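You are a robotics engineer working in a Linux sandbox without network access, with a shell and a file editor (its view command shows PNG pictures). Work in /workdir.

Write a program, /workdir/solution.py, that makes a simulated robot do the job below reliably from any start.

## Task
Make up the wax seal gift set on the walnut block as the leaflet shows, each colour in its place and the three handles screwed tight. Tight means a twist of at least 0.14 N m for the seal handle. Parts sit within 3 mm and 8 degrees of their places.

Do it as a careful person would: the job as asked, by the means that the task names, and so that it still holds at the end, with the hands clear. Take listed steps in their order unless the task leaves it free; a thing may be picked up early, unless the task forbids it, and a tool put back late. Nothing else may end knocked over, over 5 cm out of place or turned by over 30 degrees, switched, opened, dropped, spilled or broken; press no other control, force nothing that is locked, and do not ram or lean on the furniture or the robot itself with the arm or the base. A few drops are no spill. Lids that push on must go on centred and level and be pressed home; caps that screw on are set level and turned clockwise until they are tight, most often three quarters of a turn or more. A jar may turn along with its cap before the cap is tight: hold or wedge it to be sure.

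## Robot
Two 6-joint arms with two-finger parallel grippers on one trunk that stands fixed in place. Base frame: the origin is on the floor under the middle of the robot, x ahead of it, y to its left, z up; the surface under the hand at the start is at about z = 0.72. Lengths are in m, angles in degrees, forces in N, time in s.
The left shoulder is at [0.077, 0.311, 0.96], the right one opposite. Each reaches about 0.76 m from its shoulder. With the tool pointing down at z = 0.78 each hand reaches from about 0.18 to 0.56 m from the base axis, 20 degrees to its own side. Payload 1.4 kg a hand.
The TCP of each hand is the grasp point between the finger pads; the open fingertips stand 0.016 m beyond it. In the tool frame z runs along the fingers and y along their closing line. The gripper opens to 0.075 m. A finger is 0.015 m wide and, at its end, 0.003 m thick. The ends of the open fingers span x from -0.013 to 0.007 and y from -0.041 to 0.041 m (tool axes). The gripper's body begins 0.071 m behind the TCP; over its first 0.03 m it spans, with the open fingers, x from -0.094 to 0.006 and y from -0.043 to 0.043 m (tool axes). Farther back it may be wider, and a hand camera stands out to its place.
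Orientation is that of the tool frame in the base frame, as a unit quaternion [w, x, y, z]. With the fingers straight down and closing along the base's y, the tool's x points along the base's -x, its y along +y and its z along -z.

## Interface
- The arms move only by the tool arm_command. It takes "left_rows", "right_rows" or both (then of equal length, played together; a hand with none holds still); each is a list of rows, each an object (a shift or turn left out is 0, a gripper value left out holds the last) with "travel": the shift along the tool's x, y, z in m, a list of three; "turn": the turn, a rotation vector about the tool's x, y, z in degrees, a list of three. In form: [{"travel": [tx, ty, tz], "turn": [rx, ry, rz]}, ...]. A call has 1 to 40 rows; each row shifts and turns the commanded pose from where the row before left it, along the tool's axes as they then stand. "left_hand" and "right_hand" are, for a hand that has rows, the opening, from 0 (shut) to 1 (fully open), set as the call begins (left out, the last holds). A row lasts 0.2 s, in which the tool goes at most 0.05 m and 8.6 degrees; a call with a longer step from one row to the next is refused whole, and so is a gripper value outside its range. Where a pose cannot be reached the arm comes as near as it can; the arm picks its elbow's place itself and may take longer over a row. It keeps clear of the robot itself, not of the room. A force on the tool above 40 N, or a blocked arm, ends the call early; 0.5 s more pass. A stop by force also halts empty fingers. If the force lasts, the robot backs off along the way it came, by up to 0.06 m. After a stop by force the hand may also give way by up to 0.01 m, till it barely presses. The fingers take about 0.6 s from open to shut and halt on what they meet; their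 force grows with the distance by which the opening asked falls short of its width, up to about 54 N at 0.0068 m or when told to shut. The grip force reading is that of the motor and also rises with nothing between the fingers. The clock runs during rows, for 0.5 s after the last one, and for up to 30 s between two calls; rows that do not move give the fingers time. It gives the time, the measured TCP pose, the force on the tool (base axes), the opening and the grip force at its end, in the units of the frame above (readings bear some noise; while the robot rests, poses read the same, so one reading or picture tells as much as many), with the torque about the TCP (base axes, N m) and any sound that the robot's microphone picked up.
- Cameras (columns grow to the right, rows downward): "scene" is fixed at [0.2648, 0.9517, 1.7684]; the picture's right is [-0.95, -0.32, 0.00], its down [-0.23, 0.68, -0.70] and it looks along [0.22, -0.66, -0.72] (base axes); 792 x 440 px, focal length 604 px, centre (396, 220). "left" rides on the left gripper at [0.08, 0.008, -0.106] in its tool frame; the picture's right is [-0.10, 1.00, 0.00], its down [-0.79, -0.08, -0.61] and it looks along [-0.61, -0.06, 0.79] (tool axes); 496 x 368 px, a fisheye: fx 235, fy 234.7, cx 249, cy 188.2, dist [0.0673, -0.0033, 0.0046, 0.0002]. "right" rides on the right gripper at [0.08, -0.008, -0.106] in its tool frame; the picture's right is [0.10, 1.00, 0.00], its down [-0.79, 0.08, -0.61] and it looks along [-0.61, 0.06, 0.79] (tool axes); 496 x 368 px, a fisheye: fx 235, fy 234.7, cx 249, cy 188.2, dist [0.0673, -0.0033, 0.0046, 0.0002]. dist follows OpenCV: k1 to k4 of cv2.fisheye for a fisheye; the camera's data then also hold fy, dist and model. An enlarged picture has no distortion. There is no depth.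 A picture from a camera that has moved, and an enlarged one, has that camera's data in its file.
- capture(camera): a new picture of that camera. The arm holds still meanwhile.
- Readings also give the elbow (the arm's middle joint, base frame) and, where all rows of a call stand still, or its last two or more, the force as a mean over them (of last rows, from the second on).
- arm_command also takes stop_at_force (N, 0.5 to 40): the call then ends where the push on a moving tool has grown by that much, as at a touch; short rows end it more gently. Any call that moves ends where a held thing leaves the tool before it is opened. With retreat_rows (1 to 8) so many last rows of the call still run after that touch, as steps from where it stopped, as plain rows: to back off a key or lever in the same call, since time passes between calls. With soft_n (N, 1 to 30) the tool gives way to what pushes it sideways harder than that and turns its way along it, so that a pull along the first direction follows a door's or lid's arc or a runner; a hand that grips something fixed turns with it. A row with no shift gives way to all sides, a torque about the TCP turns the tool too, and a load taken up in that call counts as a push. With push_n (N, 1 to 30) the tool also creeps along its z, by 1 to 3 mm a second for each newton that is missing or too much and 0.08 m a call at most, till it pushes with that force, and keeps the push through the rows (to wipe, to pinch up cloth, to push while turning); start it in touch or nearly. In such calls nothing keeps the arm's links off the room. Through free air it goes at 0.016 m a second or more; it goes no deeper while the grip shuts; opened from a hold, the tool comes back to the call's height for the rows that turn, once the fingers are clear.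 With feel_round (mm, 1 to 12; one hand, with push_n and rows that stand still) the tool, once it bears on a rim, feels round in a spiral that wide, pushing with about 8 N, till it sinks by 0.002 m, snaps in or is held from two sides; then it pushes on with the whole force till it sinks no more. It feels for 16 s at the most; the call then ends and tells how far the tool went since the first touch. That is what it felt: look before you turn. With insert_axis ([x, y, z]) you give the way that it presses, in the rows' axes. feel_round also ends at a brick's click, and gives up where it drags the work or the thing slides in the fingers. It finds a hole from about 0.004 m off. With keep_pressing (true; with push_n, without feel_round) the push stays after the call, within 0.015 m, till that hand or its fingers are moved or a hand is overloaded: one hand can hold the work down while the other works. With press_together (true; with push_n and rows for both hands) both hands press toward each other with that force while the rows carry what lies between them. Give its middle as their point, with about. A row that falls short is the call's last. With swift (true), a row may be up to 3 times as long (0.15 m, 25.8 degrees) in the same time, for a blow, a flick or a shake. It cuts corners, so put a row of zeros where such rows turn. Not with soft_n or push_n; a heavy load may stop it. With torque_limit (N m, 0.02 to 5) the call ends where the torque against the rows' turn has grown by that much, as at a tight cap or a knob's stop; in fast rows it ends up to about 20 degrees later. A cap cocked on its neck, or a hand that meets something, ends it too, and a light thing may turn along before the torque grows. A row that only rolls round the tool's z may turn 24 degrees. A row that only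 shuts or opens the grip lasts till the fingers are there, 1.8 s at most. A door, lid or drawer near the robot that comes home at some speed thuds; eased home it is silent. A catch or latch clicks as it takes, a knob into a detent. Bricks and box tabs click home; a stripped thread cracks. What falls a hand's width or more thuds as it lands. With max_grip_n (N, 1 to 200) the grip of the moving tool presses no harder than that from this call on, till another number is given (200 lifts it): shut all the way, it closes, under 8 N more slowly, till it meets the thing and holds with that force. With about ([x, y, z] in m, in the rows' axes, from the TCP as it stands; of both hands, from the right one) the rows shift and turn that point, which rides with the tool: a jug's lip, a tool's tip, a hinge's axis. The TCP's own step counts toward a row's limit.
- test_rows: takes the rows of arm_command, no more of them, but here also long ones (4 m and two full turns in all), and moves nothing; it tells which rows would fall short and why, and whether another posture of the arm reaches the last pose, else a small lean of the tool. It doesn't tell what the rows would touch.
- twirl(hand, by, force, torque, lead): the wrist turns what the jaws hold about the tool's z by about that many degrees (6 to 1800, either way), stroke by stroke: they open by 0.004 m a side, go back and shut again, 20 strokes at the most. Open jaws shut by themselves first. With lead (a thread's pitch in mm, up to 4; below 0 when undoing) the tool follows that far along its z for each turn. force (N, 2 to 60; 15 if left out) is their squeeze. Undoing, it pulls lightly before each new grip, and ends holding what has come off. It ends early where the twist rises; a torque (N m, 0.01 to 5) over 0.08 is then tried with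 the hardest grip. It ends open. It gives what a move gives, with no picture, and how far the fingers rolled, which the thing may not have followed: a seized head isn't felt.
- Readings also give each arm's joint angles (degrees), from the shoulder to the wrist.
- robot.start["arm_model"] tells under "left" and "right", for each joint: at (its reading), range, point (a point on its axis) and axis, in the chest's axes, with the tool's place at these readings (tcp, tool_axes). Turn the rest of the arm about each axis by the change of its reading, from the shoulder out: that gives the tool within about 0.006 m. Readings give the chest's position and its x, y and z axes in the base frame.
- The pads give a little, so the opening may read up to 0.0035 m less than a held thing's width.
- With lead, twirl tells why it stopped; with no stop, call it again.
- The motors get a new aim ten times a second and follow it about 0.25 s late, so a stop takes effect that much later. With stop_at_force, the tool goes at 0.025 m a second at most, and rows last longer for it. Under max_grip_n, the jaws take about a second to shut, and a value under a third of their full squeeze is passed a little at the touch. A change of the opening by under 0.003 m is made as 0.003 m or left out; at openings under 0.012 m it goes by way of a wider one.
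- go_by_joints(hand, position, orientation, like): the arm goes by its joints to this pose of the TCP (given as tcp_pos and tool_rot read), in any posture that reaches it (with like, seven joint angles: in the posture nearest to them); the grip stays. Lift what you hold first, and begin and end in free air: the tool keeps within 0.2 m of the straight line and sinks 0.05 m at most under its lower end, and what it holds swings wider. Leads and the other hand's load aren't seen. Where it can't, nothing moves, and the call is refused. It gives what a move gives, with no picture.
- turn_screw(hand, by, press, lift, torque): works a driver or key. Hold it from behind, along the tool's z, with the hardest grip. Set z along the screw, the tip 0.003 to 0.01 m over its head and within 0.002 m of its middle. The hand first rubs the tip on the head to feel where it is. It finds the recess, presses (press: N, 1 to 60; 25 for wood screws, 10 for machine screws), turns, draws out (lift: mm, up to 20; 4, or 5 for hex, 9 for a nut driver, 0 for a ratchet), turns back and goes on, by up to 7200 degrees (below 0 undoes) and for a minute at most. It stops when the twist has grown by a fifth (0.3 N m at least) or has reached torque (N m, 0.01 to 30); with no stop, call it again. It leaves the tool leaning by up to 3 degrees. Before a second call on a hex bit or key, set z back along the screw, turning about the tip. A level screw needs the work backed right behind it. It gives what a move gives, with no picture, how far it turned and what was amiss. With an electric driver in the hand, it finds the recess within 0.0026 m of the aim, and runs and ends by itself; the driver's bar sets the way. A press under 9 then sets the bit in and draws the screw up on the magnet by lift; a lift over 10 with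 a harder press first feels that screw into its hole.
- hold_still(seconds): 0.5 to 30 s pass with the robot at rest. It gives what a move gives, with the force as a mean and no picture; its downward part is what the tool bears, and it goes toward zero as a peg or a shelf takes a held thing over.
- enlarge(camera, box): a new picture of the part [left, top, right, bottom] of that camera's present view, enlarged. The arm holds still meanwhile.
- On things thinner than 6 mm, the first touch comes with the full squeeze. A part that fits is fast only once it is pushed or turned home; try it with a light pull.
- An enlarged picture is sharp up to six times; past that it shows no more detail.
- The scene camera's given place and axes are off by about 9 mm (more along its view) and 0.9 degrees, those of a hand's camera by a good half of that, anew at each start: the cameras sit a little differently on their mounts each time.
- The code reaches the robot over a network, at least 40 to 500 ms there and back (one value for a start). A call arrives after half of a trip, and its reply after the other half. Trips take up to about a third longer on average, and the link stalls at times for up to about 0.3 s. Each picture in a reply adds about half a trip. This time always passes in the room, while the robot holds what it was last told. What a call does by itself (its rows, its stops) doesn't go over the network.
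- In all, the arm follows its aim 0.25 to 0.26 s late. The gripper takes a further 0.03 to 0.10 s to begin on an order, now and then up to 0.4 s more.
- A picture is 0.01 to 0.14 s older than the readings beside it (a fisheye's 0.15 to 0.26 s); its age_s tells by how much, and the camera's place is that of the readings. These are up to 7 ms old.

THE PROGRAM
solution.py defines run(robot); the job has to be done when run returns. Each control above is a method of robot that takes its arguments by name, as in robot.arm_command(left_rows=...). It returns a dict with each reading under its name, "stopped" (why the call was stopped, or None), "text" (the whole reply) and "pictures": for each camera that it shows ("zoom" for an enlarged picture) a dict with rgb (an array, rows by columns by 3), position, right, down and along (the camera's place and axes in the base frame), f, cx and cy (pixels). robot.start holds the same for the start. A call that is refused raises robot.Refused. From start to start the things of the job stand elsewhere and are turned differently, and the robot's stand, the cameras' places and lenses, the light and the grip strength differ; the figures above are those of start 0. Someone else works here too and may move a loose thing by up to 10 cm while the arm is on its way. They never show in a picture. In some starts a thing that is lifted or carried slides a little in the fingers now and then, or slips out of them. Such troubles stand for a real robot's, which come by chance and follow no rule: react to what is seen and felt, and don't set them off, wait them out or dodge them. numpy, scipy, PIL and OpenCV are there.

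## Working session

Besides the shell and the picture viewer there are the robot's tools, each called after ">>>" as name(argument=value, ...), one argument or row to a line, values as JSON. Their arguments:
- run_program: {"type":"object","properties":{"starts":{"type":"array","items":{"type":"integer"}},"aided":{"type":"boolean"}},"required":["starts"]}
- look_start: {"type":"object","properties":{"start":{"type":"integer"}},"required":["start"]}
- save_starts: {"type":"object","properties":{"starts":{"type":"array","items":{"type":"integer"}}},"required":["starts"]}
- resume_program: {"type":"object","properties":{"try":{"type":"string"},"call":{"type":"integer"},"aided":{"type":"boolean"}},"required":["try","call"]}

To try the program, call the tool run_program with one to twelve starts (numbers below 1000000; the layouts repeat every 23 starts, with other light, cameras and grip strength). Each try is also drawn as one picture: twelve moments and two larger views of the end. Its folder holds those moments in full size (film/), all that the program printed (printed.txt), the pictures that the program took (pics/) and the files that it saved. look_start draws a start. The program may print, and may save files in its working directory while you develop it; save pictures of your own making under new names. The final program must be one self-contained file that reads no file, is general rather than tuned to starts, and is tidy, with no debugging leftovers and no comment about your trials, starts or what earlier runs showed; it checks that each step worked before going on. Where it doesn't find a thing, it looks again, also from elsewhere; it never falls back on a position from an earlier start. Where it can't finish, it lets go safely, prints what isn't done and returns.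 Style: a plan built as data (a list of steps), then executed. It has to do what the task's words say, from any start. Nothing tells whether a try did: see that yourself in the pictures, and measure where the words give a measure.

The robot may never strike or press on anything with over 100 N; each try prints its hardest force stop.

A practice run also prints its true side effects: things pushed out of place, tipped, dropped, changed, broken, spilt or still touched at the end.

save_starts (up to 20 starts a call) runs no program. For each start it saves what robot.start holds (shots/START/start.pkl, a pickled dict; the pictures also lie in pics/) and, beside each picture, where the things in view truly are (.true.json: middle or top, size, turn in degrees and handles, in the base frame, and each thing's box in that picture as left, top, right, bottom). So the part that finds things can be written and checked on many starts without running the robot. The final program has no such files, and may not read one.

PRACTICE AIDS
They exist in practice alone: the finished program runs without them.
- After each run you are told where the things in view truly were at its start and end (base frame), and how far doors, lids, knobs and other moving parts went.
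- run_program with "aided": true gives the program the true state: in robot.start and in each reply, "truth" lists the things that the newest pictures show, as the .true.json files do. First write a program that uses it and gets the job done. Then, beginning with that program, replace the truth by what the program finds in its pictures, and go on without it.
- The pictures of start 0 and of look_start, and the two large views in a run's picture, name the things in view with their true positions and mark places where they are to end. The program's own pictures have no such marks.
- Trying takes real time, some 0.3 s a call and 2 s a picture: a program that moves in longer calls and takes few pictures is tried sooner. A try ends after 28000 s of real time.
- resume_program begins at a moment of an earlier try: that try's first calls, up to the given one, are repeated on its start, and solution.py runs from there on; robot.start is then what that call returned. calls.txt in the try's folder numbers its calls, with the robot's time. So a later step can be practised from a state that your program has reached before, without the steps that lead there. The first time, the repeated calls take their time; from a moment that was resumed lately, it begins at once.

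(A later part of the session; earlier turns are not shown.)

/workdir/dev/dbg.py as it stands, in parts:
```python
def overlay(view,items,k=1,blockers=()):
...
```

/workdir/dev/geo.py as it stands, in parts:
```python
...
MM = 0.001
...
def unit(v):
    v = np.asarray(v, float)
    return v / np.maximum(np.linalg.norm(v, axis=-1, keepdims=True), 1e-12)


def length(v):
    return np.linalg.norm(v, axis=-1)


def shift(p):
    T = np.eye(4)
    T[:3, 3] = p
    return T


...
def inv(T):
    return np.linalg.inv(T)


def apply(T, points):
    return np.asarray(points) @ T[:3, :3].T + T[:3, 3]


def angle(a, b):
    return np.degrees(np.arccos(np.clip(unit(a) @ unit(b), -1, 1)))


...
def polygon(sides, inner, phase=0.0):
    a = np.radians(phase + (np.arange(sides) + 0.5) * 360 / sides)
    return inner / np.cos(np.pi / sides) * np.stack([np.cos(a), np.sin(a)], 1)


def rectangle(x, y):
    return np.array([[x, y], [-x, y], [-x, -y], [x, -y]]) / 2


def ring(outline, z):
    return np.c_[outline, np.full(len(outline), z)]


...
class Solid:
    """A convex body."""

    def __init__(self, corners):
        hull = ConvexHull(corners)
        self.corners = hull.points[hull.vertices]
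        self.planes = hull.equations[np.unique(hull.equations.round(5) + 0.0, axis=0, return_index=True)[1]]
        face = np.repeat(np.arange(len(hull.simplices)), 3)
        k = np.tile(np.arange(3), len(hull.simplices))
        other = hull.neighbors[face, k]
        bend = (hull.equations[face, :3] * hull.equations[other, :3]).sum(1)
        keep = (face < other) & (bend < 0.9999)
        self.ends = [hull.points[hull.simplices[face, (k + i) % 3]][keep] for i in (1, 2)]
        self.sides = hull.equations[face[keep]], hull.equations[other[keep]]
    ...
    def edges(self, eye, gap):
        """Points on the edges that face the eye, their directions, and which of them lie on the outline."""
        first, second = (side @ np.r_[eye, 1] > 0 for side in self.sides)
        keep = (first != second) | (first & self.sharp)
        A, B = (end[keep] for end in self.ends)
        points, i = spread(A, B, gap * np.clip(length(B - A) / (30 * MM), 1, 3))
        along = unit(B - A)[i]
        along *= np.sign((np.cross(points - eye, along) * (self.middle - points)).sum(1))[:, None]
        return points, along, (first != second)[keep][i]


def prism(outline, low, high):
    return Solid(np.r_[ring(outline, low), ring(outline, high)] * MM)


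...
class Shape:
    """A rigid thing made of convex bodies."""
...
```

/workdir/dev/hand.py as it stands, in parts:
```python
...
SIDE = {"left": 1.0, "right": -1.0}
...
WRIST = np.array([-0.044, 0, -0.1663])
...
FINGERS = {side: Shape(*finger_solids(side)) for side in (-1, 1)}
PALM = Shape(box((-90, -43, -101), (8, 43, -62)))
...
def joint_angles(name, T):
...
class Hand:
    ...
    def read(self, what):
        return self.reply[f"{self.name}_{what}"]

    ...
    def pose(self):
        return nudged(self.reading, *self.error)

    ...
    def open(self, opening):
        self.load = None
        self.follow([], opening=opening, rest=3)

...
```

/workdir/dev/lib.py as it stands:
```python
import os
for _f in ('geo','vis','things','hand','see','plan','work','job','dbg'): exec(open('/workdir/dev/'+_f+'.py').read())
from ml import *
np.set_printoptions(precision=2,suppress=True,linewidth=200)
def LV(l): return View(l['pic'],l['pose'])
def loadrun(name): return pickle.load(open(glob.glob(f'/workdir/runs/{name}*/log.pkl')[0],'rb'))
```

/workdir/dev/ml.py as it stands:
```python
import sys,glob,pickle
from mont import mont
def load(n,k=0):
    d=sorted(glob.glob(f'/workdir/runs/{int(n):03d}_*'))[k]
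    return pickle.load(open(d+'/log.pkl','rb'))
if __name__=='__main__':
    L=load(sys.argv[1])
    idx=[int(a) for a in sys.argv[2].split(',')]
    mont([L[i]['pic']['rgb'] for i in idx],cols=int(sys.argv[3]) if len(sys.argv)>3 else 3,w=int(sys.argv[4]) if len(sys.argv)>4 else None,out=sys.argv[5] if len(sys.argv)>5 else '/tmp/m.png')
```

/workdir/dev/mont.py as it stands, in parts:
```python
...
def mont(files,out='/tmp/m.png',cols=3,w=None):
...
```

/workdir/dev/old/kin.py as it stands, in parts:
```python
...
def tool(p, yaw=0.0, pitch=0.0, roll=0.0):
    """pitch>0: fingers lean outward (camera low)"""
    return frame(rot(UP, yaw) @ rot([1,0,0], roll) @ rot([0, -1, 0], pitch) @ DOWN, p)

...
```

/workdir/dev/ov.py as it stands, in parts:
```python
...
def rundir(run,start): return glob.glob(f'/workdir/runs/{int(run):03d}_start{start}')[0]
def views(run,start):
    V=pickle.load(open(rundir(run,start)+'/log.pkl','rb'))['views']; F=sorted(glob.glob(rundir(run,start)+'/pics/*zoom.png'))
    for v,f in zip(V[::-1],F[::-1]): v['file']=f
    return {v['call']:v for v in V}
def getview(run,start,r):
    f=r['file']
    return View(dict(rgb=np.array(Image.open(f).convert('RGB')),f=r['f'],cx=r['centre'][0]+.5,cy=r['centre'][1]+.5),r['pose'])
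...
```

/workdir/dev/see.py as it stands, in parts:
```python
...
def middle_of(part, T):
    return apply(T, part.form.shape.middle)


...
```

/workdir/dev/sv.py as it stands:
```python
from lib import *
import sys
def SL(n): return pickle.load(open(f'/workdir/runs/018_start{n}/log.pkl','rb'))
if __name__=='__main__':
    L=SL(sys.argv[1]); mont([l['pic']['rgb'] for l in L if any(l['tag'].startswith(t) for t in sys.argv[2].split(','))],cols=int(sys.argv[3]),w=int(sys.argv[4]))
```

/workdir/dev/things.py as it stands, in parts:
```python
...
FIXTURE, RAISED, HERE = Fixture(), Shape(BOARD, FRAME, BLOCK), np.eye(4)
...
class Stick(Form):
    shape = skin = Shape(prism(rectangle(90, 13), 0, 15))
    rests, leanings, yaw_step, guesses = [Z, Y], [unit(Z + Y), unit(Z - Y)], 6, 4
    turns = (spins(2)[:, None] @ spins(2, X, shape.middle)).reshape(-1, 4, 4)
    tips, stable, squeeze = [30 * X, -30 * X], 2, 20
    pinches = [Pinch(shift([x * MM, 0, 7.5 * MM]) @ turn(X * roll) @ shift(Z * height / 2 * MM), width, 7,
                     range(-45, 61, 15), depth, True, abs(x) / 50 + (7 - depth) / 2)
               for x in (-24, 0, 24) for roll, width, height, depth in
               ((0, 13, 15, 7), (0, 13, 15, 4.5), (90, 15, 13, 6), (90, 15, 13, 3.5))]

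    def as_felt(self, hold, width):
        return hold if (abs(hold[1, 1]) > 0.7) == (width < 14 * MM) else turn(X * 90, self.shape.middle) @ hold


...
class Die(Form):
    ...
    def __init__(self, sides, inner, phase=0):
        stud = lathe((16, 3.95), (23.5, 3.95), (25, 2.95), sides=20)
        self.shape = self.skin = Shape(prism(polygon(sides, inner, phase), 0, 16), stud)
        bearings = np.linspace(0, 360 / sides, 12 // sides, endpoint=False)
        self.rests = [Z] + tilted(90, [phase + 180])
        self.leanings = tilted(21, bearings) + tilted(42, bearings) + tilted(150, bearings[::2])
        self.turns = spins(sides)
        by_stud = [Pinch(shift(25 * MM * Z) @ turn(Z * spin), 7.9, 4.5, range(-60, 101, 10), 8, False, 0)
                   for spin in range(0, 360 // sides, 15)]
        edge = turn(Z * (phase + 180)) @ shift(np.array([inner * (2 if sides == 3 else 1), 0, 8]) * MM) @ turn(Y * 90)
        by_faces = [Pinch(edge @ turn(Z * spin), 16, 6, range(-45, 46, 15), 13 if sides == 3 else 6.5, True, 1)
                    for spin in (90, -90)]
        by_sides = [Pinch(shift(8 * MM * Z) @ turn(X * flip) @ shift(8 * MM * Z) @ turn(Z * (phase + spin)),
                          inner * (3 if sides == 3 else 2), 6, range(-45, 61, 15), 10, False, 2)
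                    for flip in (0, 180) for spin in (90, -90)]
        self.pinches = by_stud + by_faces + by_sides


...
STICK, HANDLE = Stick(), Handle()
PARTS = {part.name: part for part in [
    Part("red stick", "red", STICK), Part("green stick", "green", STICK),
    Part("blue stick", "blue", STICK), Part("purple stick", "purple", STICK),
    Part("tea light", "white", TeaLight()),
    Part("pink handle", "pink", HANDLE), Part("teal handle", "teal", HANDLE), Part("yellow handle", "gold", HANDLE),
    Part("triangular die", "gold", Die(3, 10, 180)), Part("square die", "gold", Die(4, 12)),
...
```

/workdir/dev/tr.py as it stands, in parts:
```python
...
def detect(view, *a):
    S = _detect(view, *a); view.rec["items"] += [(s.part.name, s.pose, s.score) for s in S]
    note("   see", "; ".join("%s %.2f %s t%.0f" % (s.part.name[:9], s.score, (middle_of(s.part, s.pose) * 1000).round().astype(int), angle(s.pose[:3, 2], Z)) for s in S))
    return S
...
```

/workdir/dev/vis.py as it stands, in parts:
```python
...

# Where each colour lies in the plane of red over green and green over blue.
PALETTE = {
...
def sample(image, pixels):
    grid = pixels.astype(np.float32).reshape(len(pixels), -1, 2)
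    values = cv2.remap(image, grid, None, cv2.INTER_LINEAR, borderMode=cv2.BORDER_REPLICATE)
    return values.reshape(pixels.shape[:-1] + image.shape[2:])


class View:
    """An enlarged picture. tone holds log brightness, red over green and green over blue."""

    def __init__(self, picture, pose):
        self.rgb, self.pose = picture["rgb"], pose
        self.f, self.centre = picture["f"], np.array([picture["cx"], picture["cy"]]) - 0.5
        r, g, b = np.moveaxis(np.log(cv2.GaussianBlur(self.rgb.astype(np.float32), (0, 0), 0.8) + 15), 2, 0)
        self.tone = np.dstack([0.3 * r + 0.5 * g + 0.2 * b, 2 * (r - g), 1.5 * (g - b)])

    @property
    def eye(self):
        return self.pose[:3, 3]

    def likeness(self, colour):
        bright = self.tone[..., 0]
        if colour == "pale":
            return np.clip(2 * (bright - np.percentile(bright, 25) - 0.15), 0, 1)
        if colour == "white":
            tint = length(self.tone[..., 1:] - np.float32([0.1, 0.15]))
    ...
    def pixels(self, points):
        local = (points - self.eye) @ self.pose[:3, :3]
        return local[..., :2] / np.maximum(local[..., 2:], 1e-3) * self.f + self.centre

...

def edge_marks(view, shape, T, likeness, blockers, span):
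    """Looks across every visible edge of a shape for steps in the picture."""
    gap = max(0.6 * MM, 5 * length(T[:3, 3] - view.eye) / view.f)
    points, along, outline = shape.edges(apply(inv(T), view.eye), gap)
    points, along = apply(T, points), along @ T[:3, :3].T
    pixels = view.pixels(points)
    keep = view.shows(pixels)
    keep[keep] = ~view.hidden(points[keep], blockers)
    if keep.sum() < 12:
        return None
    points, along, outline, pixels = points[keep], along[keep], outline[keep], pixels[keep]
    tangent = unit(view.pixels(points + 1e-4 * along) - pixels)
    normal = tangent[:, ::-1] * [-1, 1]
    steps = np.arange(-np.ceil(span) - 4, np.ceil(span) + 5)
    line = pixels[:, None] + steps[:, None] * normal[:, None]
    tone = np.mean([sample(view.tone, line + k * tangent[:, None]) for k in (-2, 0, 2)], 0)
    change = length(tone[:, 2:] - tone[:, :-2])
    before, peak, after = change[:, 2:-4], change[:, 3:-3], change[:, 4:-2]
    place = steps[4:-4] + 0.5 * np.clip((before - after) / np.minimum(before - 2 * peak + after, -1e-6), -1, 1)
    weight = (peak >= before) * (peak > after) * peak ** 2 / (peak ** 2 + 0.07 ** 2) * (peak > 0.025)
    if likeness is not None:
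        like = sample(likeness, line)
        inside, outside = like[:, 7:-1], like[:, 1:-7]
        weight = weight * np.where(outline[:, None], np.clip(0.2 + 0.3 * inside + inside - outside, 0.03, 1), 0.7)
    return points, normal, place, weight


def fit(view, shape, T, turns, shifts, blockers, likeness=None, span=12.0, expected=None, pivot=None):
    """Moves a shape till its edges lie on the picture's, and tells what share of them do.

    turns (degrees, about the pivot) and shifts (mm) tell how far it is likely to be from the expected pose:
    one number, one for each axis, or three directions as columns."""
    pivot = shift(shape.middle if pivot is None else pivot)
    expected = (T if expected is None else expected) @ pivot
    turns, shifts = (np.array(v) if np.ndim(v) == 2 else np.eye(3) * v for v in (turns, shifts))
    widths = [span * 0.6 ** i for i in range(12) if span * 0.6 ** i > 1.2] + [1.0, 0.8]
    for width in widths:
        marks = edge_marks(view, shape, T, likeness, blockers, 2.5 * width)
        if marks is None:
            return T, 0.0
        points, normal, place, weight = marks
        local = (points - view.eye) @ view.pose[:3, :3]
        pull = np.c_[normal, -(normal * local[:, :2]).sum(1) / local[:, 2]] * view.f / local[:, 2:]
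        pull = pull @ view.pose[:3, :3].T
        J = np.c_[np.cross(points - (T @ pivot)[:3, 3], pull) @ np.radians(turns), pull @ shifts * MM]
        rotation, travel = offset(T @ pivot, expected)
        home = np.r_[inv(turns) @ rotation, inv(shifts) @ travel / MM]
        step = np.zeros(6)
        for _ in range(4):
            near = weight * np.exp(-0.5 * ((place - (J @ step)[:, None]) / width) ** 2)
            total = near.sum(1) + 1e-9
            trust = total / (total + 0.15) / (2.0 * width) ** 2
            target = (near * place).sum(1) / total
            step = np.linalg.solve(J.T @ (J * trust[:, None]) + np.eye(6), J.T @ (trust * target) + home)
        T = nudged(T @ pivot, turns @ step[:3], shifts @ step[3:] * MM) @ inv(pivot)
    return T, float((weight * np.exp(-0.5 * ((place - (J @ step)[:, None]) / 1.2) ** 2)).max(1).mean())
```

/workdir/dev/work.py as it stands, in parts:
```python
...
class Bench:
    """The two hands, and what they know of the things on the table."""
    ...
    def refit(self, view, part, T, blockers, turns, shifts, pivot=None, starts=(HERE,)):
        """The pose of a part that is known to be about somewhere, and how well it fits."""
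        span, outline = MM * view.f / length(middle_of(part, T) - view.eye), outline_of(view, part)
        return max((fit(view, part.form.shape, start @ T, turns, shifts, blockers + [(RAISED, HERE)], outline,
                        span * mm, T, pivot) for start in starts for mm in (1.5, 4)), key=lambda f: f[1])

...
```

```bash
cd /workdir/dev; export OMP_NUM_THREADS=1; cat > c41.py <<'EOF'
from ov import *
L=pickle.load(open('/workdir/runs/022_start0/log.pkl','rb'))
CAM=np.array([.1,0,-.115])
R=[]
for n,T,t in L:
    m=np.array([1,SIDE[n],1]); q=joint_angles(n,T); R.append(('body' in t,apply(T,CAM)*m*1000,apply(T,WRIST)*m*1000,q*[SIDE[n],1,1,1,1,1],T[:3,3]*m*1000))
print('hits, far first')
for r in sorted([r for r in R if r[0]],key=lambda r:-min(r[1][0],r[2][0]))[:22]: print(r[1].round(),r[2].round(),r[3].round())
for lo in range(-40,300,20):
    S=[r for r in R if lo<=min(r[1][0],r[2][0])<lo+20]; print(lo,sum(r[0] for r in S),len(S),end=' | ')
print()
for st in (0,1,5):
  for l in open(rundir(20,st)+'/trace.txt'):
    if 'body' in l:
        c=int(l.split()[0]); V=views(20,st); k=min(V,key=lambda k:abs(k-c-1)); r=V[k]; T=inv(r['base'])@r['reading']
        if abs(k-c)<2: print(st,c,k,r['hand'],(apply(T,CAM)*1000).round(),(apply(T,WRIST)*1000).round(),joint_angles(r['hand'],T).round())
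EOF
python3 c41.py
```

```text
hits, far first
[336. 126. 829.] [252.  34. 918.] [-54.  35. 116.  40. -18.  87.]
[341. -67. 892.] [ 227. -164.  924.] [-70.  65.  56.  64.   6.  70.]
[213. 200. 869.] [236.  64. 934.] [-53.  26. 126.  35.  22. -38.]
[207. 241. 892.] [240.  93. 911.] [-49.  29. 130.  34.  -1. -29.]
[209. 122. 851.] [200.  -8. 931.] [-66.  31. 119.  24.  13. -32.]
[274.  58. 847.] [199. -37. 940.] [-68.  33. 112.  27.  16. -60.]
[234.  58. 962.] [192. -85. 995.] [-71.  42.  82.  76.  14. -45.]
[198.  49. 797.] [177. -54. 908.] [-72.  37. 119.  -8.  -7. -19.]
[188. 144. 794.] [177.  58. 919.] [-64.  21. 145. -14.  23. -30.]
[322.  82. 896.] [175.  95. 937.] [-61.  13. 157. -38. -17. 100.]
[211.  14. 941.] [ 171. -133.  948.] [-76.  54.  72.  69.   8.  29.]
[183. 161. 785.] [171.  63. 901.] [-65.  26. 149. -35. -19. -15.]
[270. 155. 834.] [171.  57. 896.] [-65.  28. 148. -33.  14.  58.]
[194.   4. 901.] [ 166. -133.  963.] [-76.  45.  85.  39.  15.  19.]
[294. 157. 846.] [164.  89. 893.] [-64.  26. 155. -36.   6.  78.]
[164. 101. 765.] [185.  25. 895.] [-66.  31. 138. -23. -28.  17.]
[175. 194. 750.] [159. 139. 891.] [-58.  23. 166. -46. -34.  36.]
[260. 201. 860.] [159.  87. 865.] [-65.  33. 151. -26.  29.  66.]
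[158.  57. 870.] [246. 160. 940.] [-37.  16. 140.  35.   8. -92.]
[158. 151. 909.] [236.  39. 975.] [-56.  20. 122.  32. -17.   6.]
[254.  71. 884.] [153. -28. 941.] [-74.  26. 130. -17.  25.  52.]
[178. 229. 964.] [ 153.  102. 1045.] [-65. -11. 139.  38.  -2.  33.]
-40 0 0 | -20 2 2 | 0 6 7 | 20 5 7 | 40 12 16 | 60 15 23 | 80 17 22 | 100 7 24 | 120 13 28 | 140 9 27 | 160 9 37 | 180 3 21 | 200 2 28 | 220 1 25 | 240 1 25 | 260 0 39 | 280 0 26 | 
0 293 292 left [169.   2. 814.] [278.   2. 921.] [-54.  35. 115.  10.  17. -48.]
0 322 323 left [209. 118. 859.] [152. -18. 897.] [-74.  34. 132. -25.  55.  38.]
0 324 323 left [209. 118. 859.] [152. -18. 897.] [-74.  34. 132. -25.  55.  38.]
0 340 341 left [169.  32. 819.] [266.  13. 935.] [-54.  30. 121.   5.  19. -38.]
```

```bash
cd /workdir/dev; export OMP_NUM_THREADS=1; cat >> c41.py <<'EOF'
print('rows: inward q1; cols: q3')
for a in range(-20,90,6):
    print('%3d'%a,' '.join('%2d/%-2d'%(sum(r[0] for r in S),len(S)) for b in (0,80,100,115,130,140,150,160) for S in [[r for r in R if a<=-r[3][0]<a+6 and b<=r[3][2]<{0:80,80:100,100:115,115:130}.get(b,b+10)]]))
print([ (r[3].round().tolist()) for r in R if not r[0] and r[3][0]<-47 and r[3][2]<125][:30])
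EOF
python3 c41.py | tail -21
```

```text
rows: inward q1; cols: q3
-20  0/0   0/0   0/0   0/0   0/0   0/0   0/0   0/0 
-14  0/0   0/1   0/0   0/1   0/3   0/1   0/1   1/1 
 -8  0/1   0/2   0/1   0/2   0/1   0/1   1/3   0/1 
 -2  0/2   0/0   0/1   0/2   1/2   0/1   0/0   1/1 
  4  0/2   0/3   0/1   0/7   0/1   0/4   1/1   0/1 
 10  0/1   0/6   0/6   0/4   0/5   0/1   2/5   1/3 
 16  0/3   0/5   0/4   0/11  0/2   1/3   2/4   1/2 
 22  0/4   0/3   0/3   0/1   0/5   0/4   0/0   0/1 
 28  0/5   0/7   0/3   0/9   1/2   0/2   0/1   0/0 
 34  0/4   0/8   0/8   0/5   1/2   3/3   0/0   1/2 
 40  0/7   0/10  0/8   0/8   0/0   1/3   0/0   1/1 
 46  0/9   0/6   0/6   1/12  1/3   0/1   1/2   0/0 
 52  0/10  0/4   0/8   5/9   2/4   0/2   1/1   1/1 
 58  0/3   0/9   1/6   3/7   0/1   0/0   3/4   1/1 
 64  0/6   4/7   3/6   3/5   2/2   6/6   3/3   0/0 
 70  4/6   1/5   0/6   3/5   3/5   1/1   0/0   1/1 
 76  0/1   2/2   3/3   3/5   1/3   3/3   0/0   1/1 
 82  0/1   0/3   1/2   3/3   0/0   0/0   1/1   0/0 
 88  0/1   0/0   1/1   1/2   3/4   1/1   0/0   0/0 
[[-67.0, 33.0, 106.0, 19.0, -6.0, -63.0], [-60.0, 33.0, 96.0, 41.0, -20.0, 58.0], [-75.0, 38.0, 67.0, 70.0, -20.0, 70.0], [-56.0, -2.0, 120.0, 16.0, 26.0, -62.0], [-82.0, 23.0, 95.0, 61.0, 3.0, 54.0], [-51.0, 42.0, 75.0, 39.0, 3.0, 78.0], [-62.0, 46.0, 102.0, 8.0, 29.0, 28.0], [-52.0, -1.0, 119.0, 46.0, -22.0, 88.0], [-58.0, 13.0, 110.0, 77.0, -2.0, -61.0], [-47.0, 24.0, 116.0, -10.0, -9.0, -56.0], [-77.0, 25.0, 115.0, 6.0, 24.0, 49.0], [-52.0, 22.0, 79.0, 62.0, 22.0, -72.0], [-59.0, 8.0, 125.0, 6.0, -13.0, 93.0], [-55.0, 14.0, 94.0, 38.0, 19.0, -58.0], [-83.0, 25.0, 89.0, 72.0, 17.0, 74.0], [-57.0, 28.0, 70.0, 58.0, 1.0, -67.0], [-55.0, 29.0, 71.0, 50.0, -10.0, 54.0], [-83.0, 10.0, 104.0, 29.0, 27.0, 9.0], [-61.0, 12.0, 95.0, 53.0, -17.0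, -33.0], [-55.0, 46.0, 106.0, -5.0, -7.0, 87.0], [-51.0, 11.0, 120.0, 58.0, 13.0, 79.0], [-66.0, 36.0, 99.0, 26.0, 17.0, 68.0], [-53.0, 58.0, 74.0, 62.0, 15.0, 17.0], [-48.0, 7.0, 122.0, 30.0, 14.0, -89.0], [-74.0, 19.0, 103.0, 50.0, 23.0, -24.0], [-61.0, 42.0, 94.0, 23.0, 8.0, 55.0], [-50.0, 58.0, 70.0, 70.0, 4.0, -10.0], [-56.0, 66.0, 27.0, 79.0, 0.0, -16.0], [-66.0, 45.0, 48.0, 68.0, 19.0, -7.0], [-48.0, 28.0, 83.0, 68.0, 4.0, -43.0]]
```

```bash
cd /workdir/dev; export OMP_NUM_THREADS=1; cat > c42.py <<'EOF'
from ov import *
ims=[]
for st,c in ((1,41),(1,51),(0,43)):
    V=views(20,st); c=min(V,key=lambda k:abs(k-c)); r=V[c]; v=getview(20,st,r); n,T,q=r['items'][-1]
    P=v.pixels(apply(T,STICK.shape.corners)); top=P[np.argsort(P[:,1])[:4]].mean(0).astype(int); k=4
    im=overlay(v,[(STICK.shape,T,(0,255,0))],k); x,y=top*k; ims.append(im[max(y-200,0):y+240,x-220:x+220]); print(v.rgb.shape,v.f)
mont(ims,cols=3)
EOF
python3 c42.py
```

```text
(496, 496, 3) 449.9
(496, 496, 3) 458.1
(496, 496, 3) 473.4
```

View /tmp/m.png

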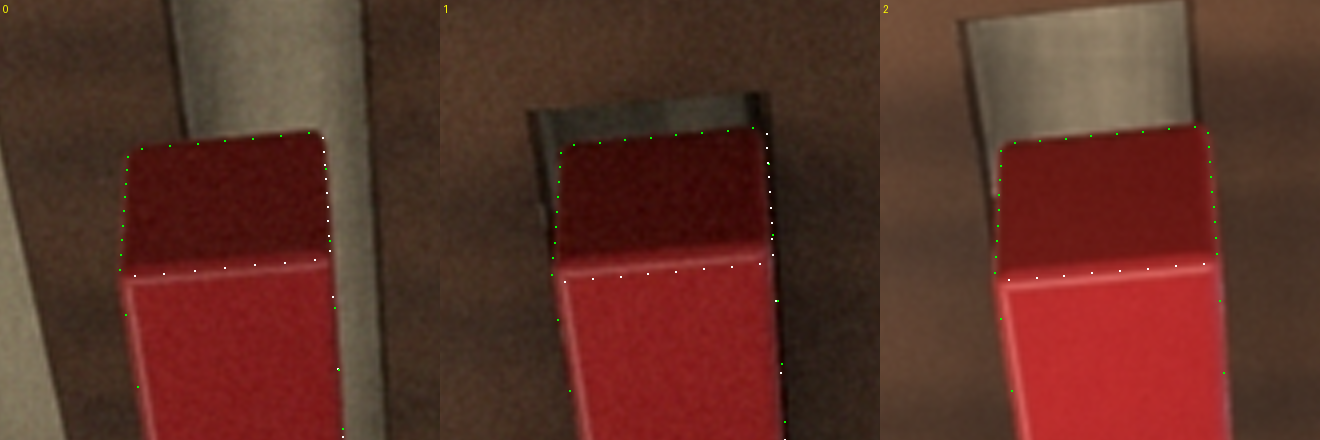

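```bash
cd /workdir/dev; export OMP_NUM_THREADS=1; mkdir -p old/v020; cp geo.py vis.py things.py hand.py see.py plan.py work.py job.py tr.py old/v020/
python3 - <<'EOF'
s=open('geo.py').read()
s=s.replace('''    """A convex body."""

    def __init__(self, corners):
        hull = ConvexHull(corners)
''','''    """A convex body, whose square edges may be rounded."""

    def __init__(self, corners, rounding=0.0):
        hull, self.rounding = ConvexHull(corners), rounding
''')
s=s.replace('''        along *= np.sign((np.cross(points - eye, along) * (self.middle - points)).sum(1))[:, None]
        return points, along, (first != second)[keep][i]
''','''        along *= np.sign((np.cross(points - eye, along) * (self.middle - points)).sum(1))[:, None]
        inward, outline = unit(np.cross(points - eye, along)), (first != second)[keep][i]
        cut = sum(abs((side[keep][i, :3] * inward).sum(1)) for side in self.sides) - 1
        return points + inward * (self.rounding * outline * cut)[:, None], along, outline
''')
s=s.replace('''def prism(outline, low, high):
    return Solid(np.r_[ring(outline, low), ring(outline, high)] * MM)''','''def prism(outline, low, high, rounding=0.0):
    return Solid(np.r_[ring(outline, low), ring(outline, high)] * MM, rounding * MM)''')
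open('geo.py','w').write(s)
EOF
cat > c43.py <<'EOF'
from ov import *
B=Bench.__new__(Bench); D={}
for st in (0,1,5):
    V=views(20,st); o=np.array([.515,.025 if st<5 else -.075,.748])
    for c,r in V.items():
        if not r['load'] or r.get('loc',0)<.55 or not r['items']: continue
        n,T,q=r['items'][-1]; part=PARTS[n]; m=middle_of(part,T)
        if abs(m[0])>.06 or abs(m[1])>.13 or m[2]<.007: continue
        t=min([t for t in r['truth'] if n.split()[-1] in t['name']],key=lambda t:length(t['centre']-o-m))
        if length(t['centre']-o-m)<.006: D.setdefault(n.split()[-1],[]).append((st,r,part,T,t['centre']-o))
for kind,rs in (('stick',(0,.6,1,1.5)),('die',(0,.5,1)),('light',(0,))):
  for rd in rs:
    E=[]
    for st,r,part,T,true in D[kind][::1+(kind=='stick')]:
        part.form.shape.solids[0].rounding=rd*MM; v=getview(20,st,r); tool=r['pose']@inv(r['mount'])
        grip=[(FINGERS[s], tool @ shift(s * Y * r['width'] / 2)) for s in (-1, 1)] + [(PALM, tool)]
        S,q=B.refit(v,part,T,grip,3,3); m=middle_of(part,S); u=unit(m-v.eye); side=unit(np.cross(Z,u)); d=(true-m)*1000
        E.append([d@u,d@side,d@np.cross(u,side),q,st])
    E=np.array(E); print(kind,rd,len(E),'mean',E[:,:4].mean(0),'sd',E[:,:4].std(0),'by start',[E[E[:,4]==k,0].mean().round(2) for k in (0,1,5) if (E[:,4]==k).any()])
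EOF
python3 c43.py
```

```text
stick 0 25 mean [-1.78  0.   -0.09  0.83] sd [1.55 0.27 0.42 0.05] by start [np.float64(-1.64), np.float64(-1.78), np.float64(-2.27)]
stick 0.6 25 mean [-0.99  0.02 -0.12  0.81] sd [1.66 0.27 0.44 0.05] by start [np.float64(-0.79), np.float64(-1.07), np.float64(-1.58)]
stick 1 25 mean [-0.75  0.06 -0.1   0.81] sd [1.64 0.28 0.45 0.05] by start [np.float64(-0.38), np.float64(-0.31), np.float64(-2.83)]
stick 1.5 25 mean [ 0.03  0.07 -0.14  0.8 ] sd [1.3  0.28 0.42 0.05] by start [np.float64(0.45), np.float64(0.16), np.float64(-1.64)]
die 0 2 mean [-1.46 -0.04  0.43  0.76] sd [0.85 0.02 0.54 0.04] by start [np.float64(-1.46)]
die 0.5 2 mean [ 0.12 -0.01  0.42  0.74] sd [0.92 0.02 0.54 0.04] by start [np.float64(0.12)]
die 1 2 mean [1.75 0.04 0.4  0.68] sd [1.28 0.1  0.57 0.05] by start [np.float64(1.75)]Traceback (most recent call last):
  File "/workdir/dev/c43.py", line 14, in <module>
    for st,r,part,T,true in D[kind][::1+(kind=='stick')]:
                            ~^^^^^^
KeyError: 'light'
```

```bash
cd /workdir/dev; export OMP_NUM_THREADS=1; cat > c43.py <<'EOF'
from ov import *
import lib
B=Bench.__new__(Bench); D={}
for st in (0,1,5):
    V=views(20,st); o=np.array([.515,.025 if st<5 else -.075,.748])
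    for c,r in V.items():
        if not r['load'] or r.get('loc',0)<.55 or not r['items']: continue
        n,T,q=r['items'][-1]; part=PARTS[n]; m=middle_of(part,T)
        if abs(m[0])>.06 or abs(m[1])>.13 or m[2]<.005: continue
        t=min([t for t in r['truth'] if n.split()[-1] in t['name']],key=lambda t:length(t['centre']-o-m))
        if length(t['centre']-o-m)<.006: D.setdefault(n.split()[-1],[]).append((st,r,part,T,t['centre']-o))
src=open('vis.py').read(); em=src[src.index('def edge_marks'):src.index('def fit(')]
old=em[em.index('    tone = np.mean('):em.index('    before, peak')]
def variant(p):
    new=old if p==0 else f'''    tone = np.mean([sample(view.soft, line + k * tangent[:, None]) for k in (-2, 0, 2)], 0)
    level = cv2.blur(tone, (11, 1)) + 15
    step = (tone[:, 2:] ** {p} - tone[:, :-2] ** {p}) / (level[:, 1:-1] ** {p} * {p})
    change = length(step @ np.array([[.3, 2, 0], [.5, -2, 1.5], [.2, 0, -1.5]]))
'''
    exec(em.replace(old,new),lib.__dict__)
for p in (0,1,2):
 variant(p)
 for kind,rs in (('stick',(.6,1.2)),('die',(0,.5))):
  for rd in rs:
    E=[]
    for st,r,part,T,true in D[kind][::1+(kind=='stick')]:
        part.form.shape.solids[0].rounding=rd*MM; v=getview(20,st,r); tool=r['pose']@inv(r['mount']); v.soft=cv2.GaussianBlur(v.rgb.astype(np.float32),(0,0),.8)
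        grip=[(FINGERS[s], tool @ shift(s * Y * r['width'] / 2)) for s in (-1, 1)] + [(PALM, tool)]
        F,ql=fit(v,FIXTURE,HERE,.7,2.5,grip+[(part.form.shape,T)],v.likeness('pale'),6,pivot=tool[:3,3])
        S,q=B.refit(v,part,T,grip,3,3); S=inv(F)@S; m=middle_of(part,S); u=unit(m-v.eye); side=unit(np.cross(Z,u)); d=(true-m)*1000
        E.append([d@u,d@side,d@np.cross(u,side),q,ql,(apply(F,m)-m)@u*1000,st])
    E=np.array(E); print(p,kind,rd,len(E),'mean',E[:,:6].mean(0),'sd',E[:,:6].std(0),'by start',np.array([E[E[:,6]==k,0].mean() for k in (0,1,5) if (E[:,6]==k).any()]))
EOF
time python3 c43.py
```

```text
0 stick 0.6 29 mean [-0.91  0.01 -0.05  0.81  0.62 -0.11] sd [1.66 0.35 0.44 0.06 0.07 0.35] by start [-0.61 -0.7  -1.93]
0 stick 1.2 29 mean [-0.43  0.05 -0.06  0.8   0.62 -0.11] sd [1.61 0.35 0.44 0.06 0.07 0.35] by start [ 0.09  0.1  -2.43]
0 die 0 2 mean [-1.39 -0.05  0.42  0.76  0.53  0.06] sd [0.82 0.   0.52 0.04 0.04 0.03] by start [-1.39]
0 die 0.5 2 mean [ 0.18 -0.03  0.41  0.74  0.53  0.06] sd [0.89 0.04 0.53 0.04 0.04 0.03] by start [0.18]
1 stick 0.6 29 mean [-1.27  0.02  0.03  0.85  0.62 -0.12] sd [1.23 0.36 0.43 0.06 0.07 0.36] by start [-0.86 -1.17 -2.46]
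1 stick 1.2 29 mean [-0.37  0.04 -0.03  0.83  0.62 -0.12] sd [0.84 0.35 0.4  0.06 0.07 0.36] by start [-0.15 -0.15 -1.21]
1 die 0 2 mean [-1.05 -0.03  0.42  0.77  0.53  0.07] sd [0.87 0.03 0.51 0.03 0.03 0.06] by start [-1.05]
1 die 0.5 2 mean [ 0.55 -0.01  0.41  0.74  0.53  0.07] sd [0.91 0.   0.51 0.03 0.03 0.06] by start [0.55]
2 stick 0.6 29 mean [-1.59  0.08  0.17  0.86  0.61 -0.36] sd [0.72 0.3  0.43 0.06 0.08 0.58] by start [-1.37 -1.6  -2.18]
2 stick 1.2 29 mean [-0.47  0.1   0.07  0.83  0.61 -0.36] sd [0.7  0.3  0.43 0.06 0.08 0.58] by start [-0.27 -0.55 -0.92]
2 die 0 2 mean [-0.44 -0.02  0.43  0.74  0.51  0.1 ] sd [0.96 0.09 0.49 0.02 0.03 0.12] by start [-0.44]
2 die 0.5 2 mean [1.18 0.   0.42 0.7  0.51 0.1 ] sd [0.99 0.05 0.5  0.02 0.03 0.12] by start [1.18]
real	0m40.163s
user	0m38.881s
sys	0m0.310s
```

```bash
cd /workdir/dev; export OMP_NUM_THREADS=1; python3 - <<'EOF'
s=open('c43.py').read()
a=s.index('def variant'); b=s.index(' for kind,rs')
s=s[:a]+'''def variant(p,w):
    new=f"""    light = np.mean([sample(view.soft, line + k * tangent[:, None]) for k in (-2, 0, 2)], 0)
    step = (light[:, 2:] - light[:, :-2]) / cv2.blur(light, ({w}, 1))[:, 1:-1] / {p}
    change = length(step @ np.array([[.3, 2, 0], [.5, -2, 1.5], [.2, 0, -1.5]]))
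"""
    exec(em.replace(old,new),lib.__dict__)
for p,w in ((1.5,11),(2,11),(2,19),(1.5,19)):
 variant(p,w)
'''+s[b:].replace("v.rgb.astype(np.float32),(0,0),.8)","(v.rgb.astype(np.float32)+15)**p,(0,0),.8)").replace("(.6,1.2)","(1.2,)").replace("(0,.5)","(.3,)").replace("print(p,","print(p,w,")
open('c43.py','w').write(s)
EOF
python3 c43.py; cat c24.py
```

```text
1.5 11 stick 1.2 29 mean [-0.44  0.06 -0.    0.84  0.62 -0.2 ] sd [0.73 0.36 0.38 0.06 0.07 0.44] by start [-0.3  -0.29 -1.01]
1.5 11 die 0.3 2 mean [ 0.   -0.02  0.41  0.75  0.53  0.08] sd [0.88 0.01 0.51 0.03 0.03 0.07] by start [0.]
2 11 stick 1.2 29 mean [-0.46  0.07  0.01  0.83  0.62 -0.22] sd [0.71 0.36 0.39 0.06 0.07 0.47] by start [-0.31 -0.38 -0.98]
2 11 die 0.3 2 mean [ 0.14 -0.01  0.4   0.75  0.53  0.11] sd [0.86 0.01 0.5  0.03 0.03 0.1 ] by start [0.14]
2 19 stick 1.2 29 mean [-0.5   0.06  0.02  0.82  0.62 -0.28] sd [1.01 0.37 0.44 0.07 0.07 0.53] by start [-0.09 -0.37 -1.72]
2 19 die 0.3 2 mean [ 0.36 -0.01  0.39  0.74  0.53  0.11] sd [0.89 0.03 0.5  0.03 0.03 0.1 ] by start [0.36]
1.5 19 stick 1.2 29 mean [-0.46  0.06  0.02  0.83  0.62 -0.25] sd [0.87 0.37 0.42 0.06 0.07 0.48] by start [-0.15 -0.28 -1.47]
1.5 19 die 0.3 2 mean [ 0.19 -0.02  0.41  0.75  0.53  0.09] sd [0.9  0.03 0.51 0.03 0.03 0.08] by start [0.19]
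from sv import *
import time
from multiprocessing import Pool
cv2.setNumThreads(1)
PB=pickle.load(open('poses018b.pkl','rb'))
KEY={'sealing wax stick':'stick','tea light':'tea light','seal handle':'handle','triangular seal die':'triangular die','square seal die':'square die','hexagonal seal die':'hexagonal die'}
def data(n):
    L=SL(n); P,B=PB[n]
    for l,(t,p,q) in zip(L,P): l['tool'],l['pose']=t,p
    return L,[(KEY[t['name']],np.array(t['centre'])-B[:3,3],t['tilt']) for t in L[0]['all'] if t['name'] in KEY and t['centre'][0]<.8]
def blk(l): return [(FINGERS[s],l['tool']@shift(s*Y*l['width']/2)) for s in (-1,1)]
def one(n):
    L,TR=data(n); out=[]
    for i,l in enumerate(L):
        if not l['tag'].startswith(sys.argv[1]): continue
        v=LV(l); t=time.time(); S=detect(v,list(PARTS.values()),blk(l)); t=time.time()-t
        out.append((n,i,t,[(s.part.name,s.pose,s.score) for s in S]))
    return out
if __name__=='__main__':
    R=sum(Pool(2).map(one,range(12)),[]); pickle.dump(R,open('/tmp/det_%s.pkl'%sys.argv[1],'wb'))
```

```bash
cd /workdir/dev; export OMP_NUM_THREADS=1; python3 - <<'EOF'
s=open('vis.py').read()
a=s.index('class View:'); b=s.index('    @property\n    def eye')
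s=s[:a]+'''class View:
    """An enlarged picture. tone holds log brightness, red over green and green over blue."""

    def __init__(self, picture, pose):
        self.rgb, self.pose = picture["rgb"], pose
        self.f, self.centre = picture["f"], np.array([picture["cx"], picture["cy"]]) - 0.5
        self.light = cv2.GaussianBlur((self.rgb.astype(np.float32) + 15) ** GAMMA, (0, 0), 0.8)
        self.tone = np.log(self.light) @ TONES

'''+s[b:]
s=s.replace('''# Where each colour lies''','''GAMMA = 1.5
TONES = np.float32([[0.3, 2, 0], [0.5, -2, 1.5], [0.2, 0, -1.5]]) / GAMMA

# Where each colour lies''')
s=s.replace('''    tone = np.mean([sample(view.tone, line + k * tangent[:, None]) for k in (-2, 0, 2)], 0)
    change = length(tone[:, 2:] - tone[:, :-2])
''','''    light = np.mean([sample(view.light, line + k * tangent[:, None]) for k in (-2, 0, 2)], 0)
    change = length((light[:, 2:] - light[:, :-2]) / cv2.blur(light, (11, 1))[:, 1:-1] @ TONES)
''')
open('vis.py','w').write(s)
s=open('things.py').read()
s=s.replace("Shape(prism(rectangle(90, 13), 0, 15))","Shape(prism(rectangle(90, 13), 0, 15, rounding=1.4))")
s=s.replace("Shape(prism(polygon(sides, inner, phase), 0, 16), stud)","Shape(prism(polygon(sides, inner, phase), 0, 16, rounding=0.3), stud)")
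open('things.py','w').write(s)
EOF
grep -n "see\|take\|STEP\|SETB" ../runs/020_start0/trace.txt | awk '$2>=58 && $2<=76' | cut -c1-200;  grep -n "see\|take\|STEP\|SETB" ../runs/020_start5/trace.txt | awk '$2>=28 && $2<=42' | cut -c1-200
cat > c44.py <<'EOF'
from ov import *
ims=[]
for st,c in ((0,66),(0,70),(5,32),(5,34),(5,36),(5,38)):
    V=views(20,st); c=min(V,key=lambda k:abs(k-c)); r=V[c]; v=getview(20,st,r); tool=r['pose']@inv(r['mount'])
    grip=[(FINGERS[s], tool @ shift(s * Y * r['width'] / 2)) for s in (-1, 1)] + [(PALM, tool)]
    S=detect(v,list(PARTS.values()),grip,[]); print(st,c,[(s.part.name,round(s.score,2),(middle_of(s.part,s.pose)*1000).round().tolist(),round(angle(s.pose[:3,2],Z))) for s in S])
    ims.append(overlay(v,[(s.part.form.shape,s.pose,(255,255,0)) for s in S]))
mont(ims,cols=3,w=420)
EOF
python3 c44.py
```

```text
56: 62  140 STEP 3 green stick in slot 2 cpu 44
58: 64  144    see green sti 0.69 [ 94 311 -11] t2
59: 64  144  take left cost 1.0 w13 open27 lean30 roll2 skew0 room38
61: 66  149    see tea light 0.16 [264 239 -12] t28; tea light 0.21 [262 193 -12] t29
63: 68  155    see green sti 0.73 [ 91 305  -9] t4; tea light 0.22 [271 424 -13] t26; tea light 0.22 [260 141 -20] t0; tea light 0.22 [264 202 -12] t28; tea light 0.23 [258 112 -20] t0; tea light 0.34
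64: 68  155  take left cost 1.2 w13 open27 lean34 roll-2 skew0 room46
66: 70  161    see green sti 0.28 [ 75 333  -8] t6; tea light 0.25 [246  67 -15] t17
68: 72  167    see green sti 0.70 [ 92 305  -9] t3
69: 72  167  take left cost 3.4 w13 open22 lean14 roll-13 skew12 room48
71: 74  172    see green sti 0.68 [ 93 302 -11] t1; tea light 0.19 [259 258  -9] t44
72: 74  172  take left cost 1.9 w13 open22 lean13 roll-13 skew12 room41
23: 30   97    see red stick 0.81 [-60 390 -21] t3
24: 30   97  take left cost 1.2 w13 open27 lean30 roll3 skew0 room57
26: 32  100    see red stick 0.24 [-64 389 -15] t9; green sti 0.67 [ 81 376 -13] t14; purple st 0.52 [-23 289 -11] t91; tea light 0.26 [256 202 -15] t17; tea light 0.18 [221 415 -20] t1; tea light 0.3
28: 34  104    see red stick 0.60 [-57 390 -17] t5; green sti 0.20 [ 96 387 -13] t14; purple st 0.53 [-23 288 -11] t0
29: 34  104  take left cost 2.1 w13 open27 lean20 roll0 skew0 room57
31: 36  107    see red stick 0.33 [-65 389 -15] t8; green sti 0.58 [ 83 374 -12] t12; purple st 0.54 [-23 290 -11] t2
32: 36  107  take left cost -0.4 w13 open27 lean22 roll3 skew0 room59
0 66 [('tea light', np.float64(0.17), [264.0, 241.0, -12.0], 28), ('tea light', np.float64(0.16), [260.0, 201.0, -13.0], 25)]
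0 70 [('green stick', np.float64(0.3), [77.0, 330.0, -11.0], 1), ('tea light', np.float64(0.25), [245.0, 69.0, -15.0], 18)]
5 32 [('red stick', np.float64(0.44), [-51.0, 390.0, -17.0], 7), ('green stick', np.float64(0.58), [82.0, 377.0, -13.0], 13), ('purple stick', np.float64(0.53), [-24.0, 290.0, -11.0], 2), ('tea light', np.float64(0.3), [254.0, 203.0, -15.0], 17), ('tea light', np.float64(0.16), [225.0, 415.0, -20.0], 0), ('tea light', np.float64(0.33), [262.0, 122.0, -15.0], 16), ('tea light', np.float64(0.38), [250.0, 251.0, -15.0], 16), ('tea light', np.float64(0.44), [258.0, 163.0, -15.0], 17)]
5 34 [('red stick', np.float64(0.71), [-56.0, 390.0, -19.0], 3), ('purple stick', np.float64(0.54), [-23.0, 288.0, -11.0], 1)]
5 36 [('red stick', np.float64(0.6), [-54.0, 390.0, -19.0], 2), ('green stick', np.float64(0.52), [78.0, 371.0, -11.0], 11), ('purple stick', np.float64(0.54), [-25.0, 289.0, -11.0], 2)]
5 38 [('red stick', np.float64(0.56), [-50.0, 390.0, -18.0], 5), ('green stick', np.float64(0.45), [78.0, 372.0, -11.0], 11), ('purple stick', np.float64(0.46), [-26.0, 287.0, -11.0], 91)]
```

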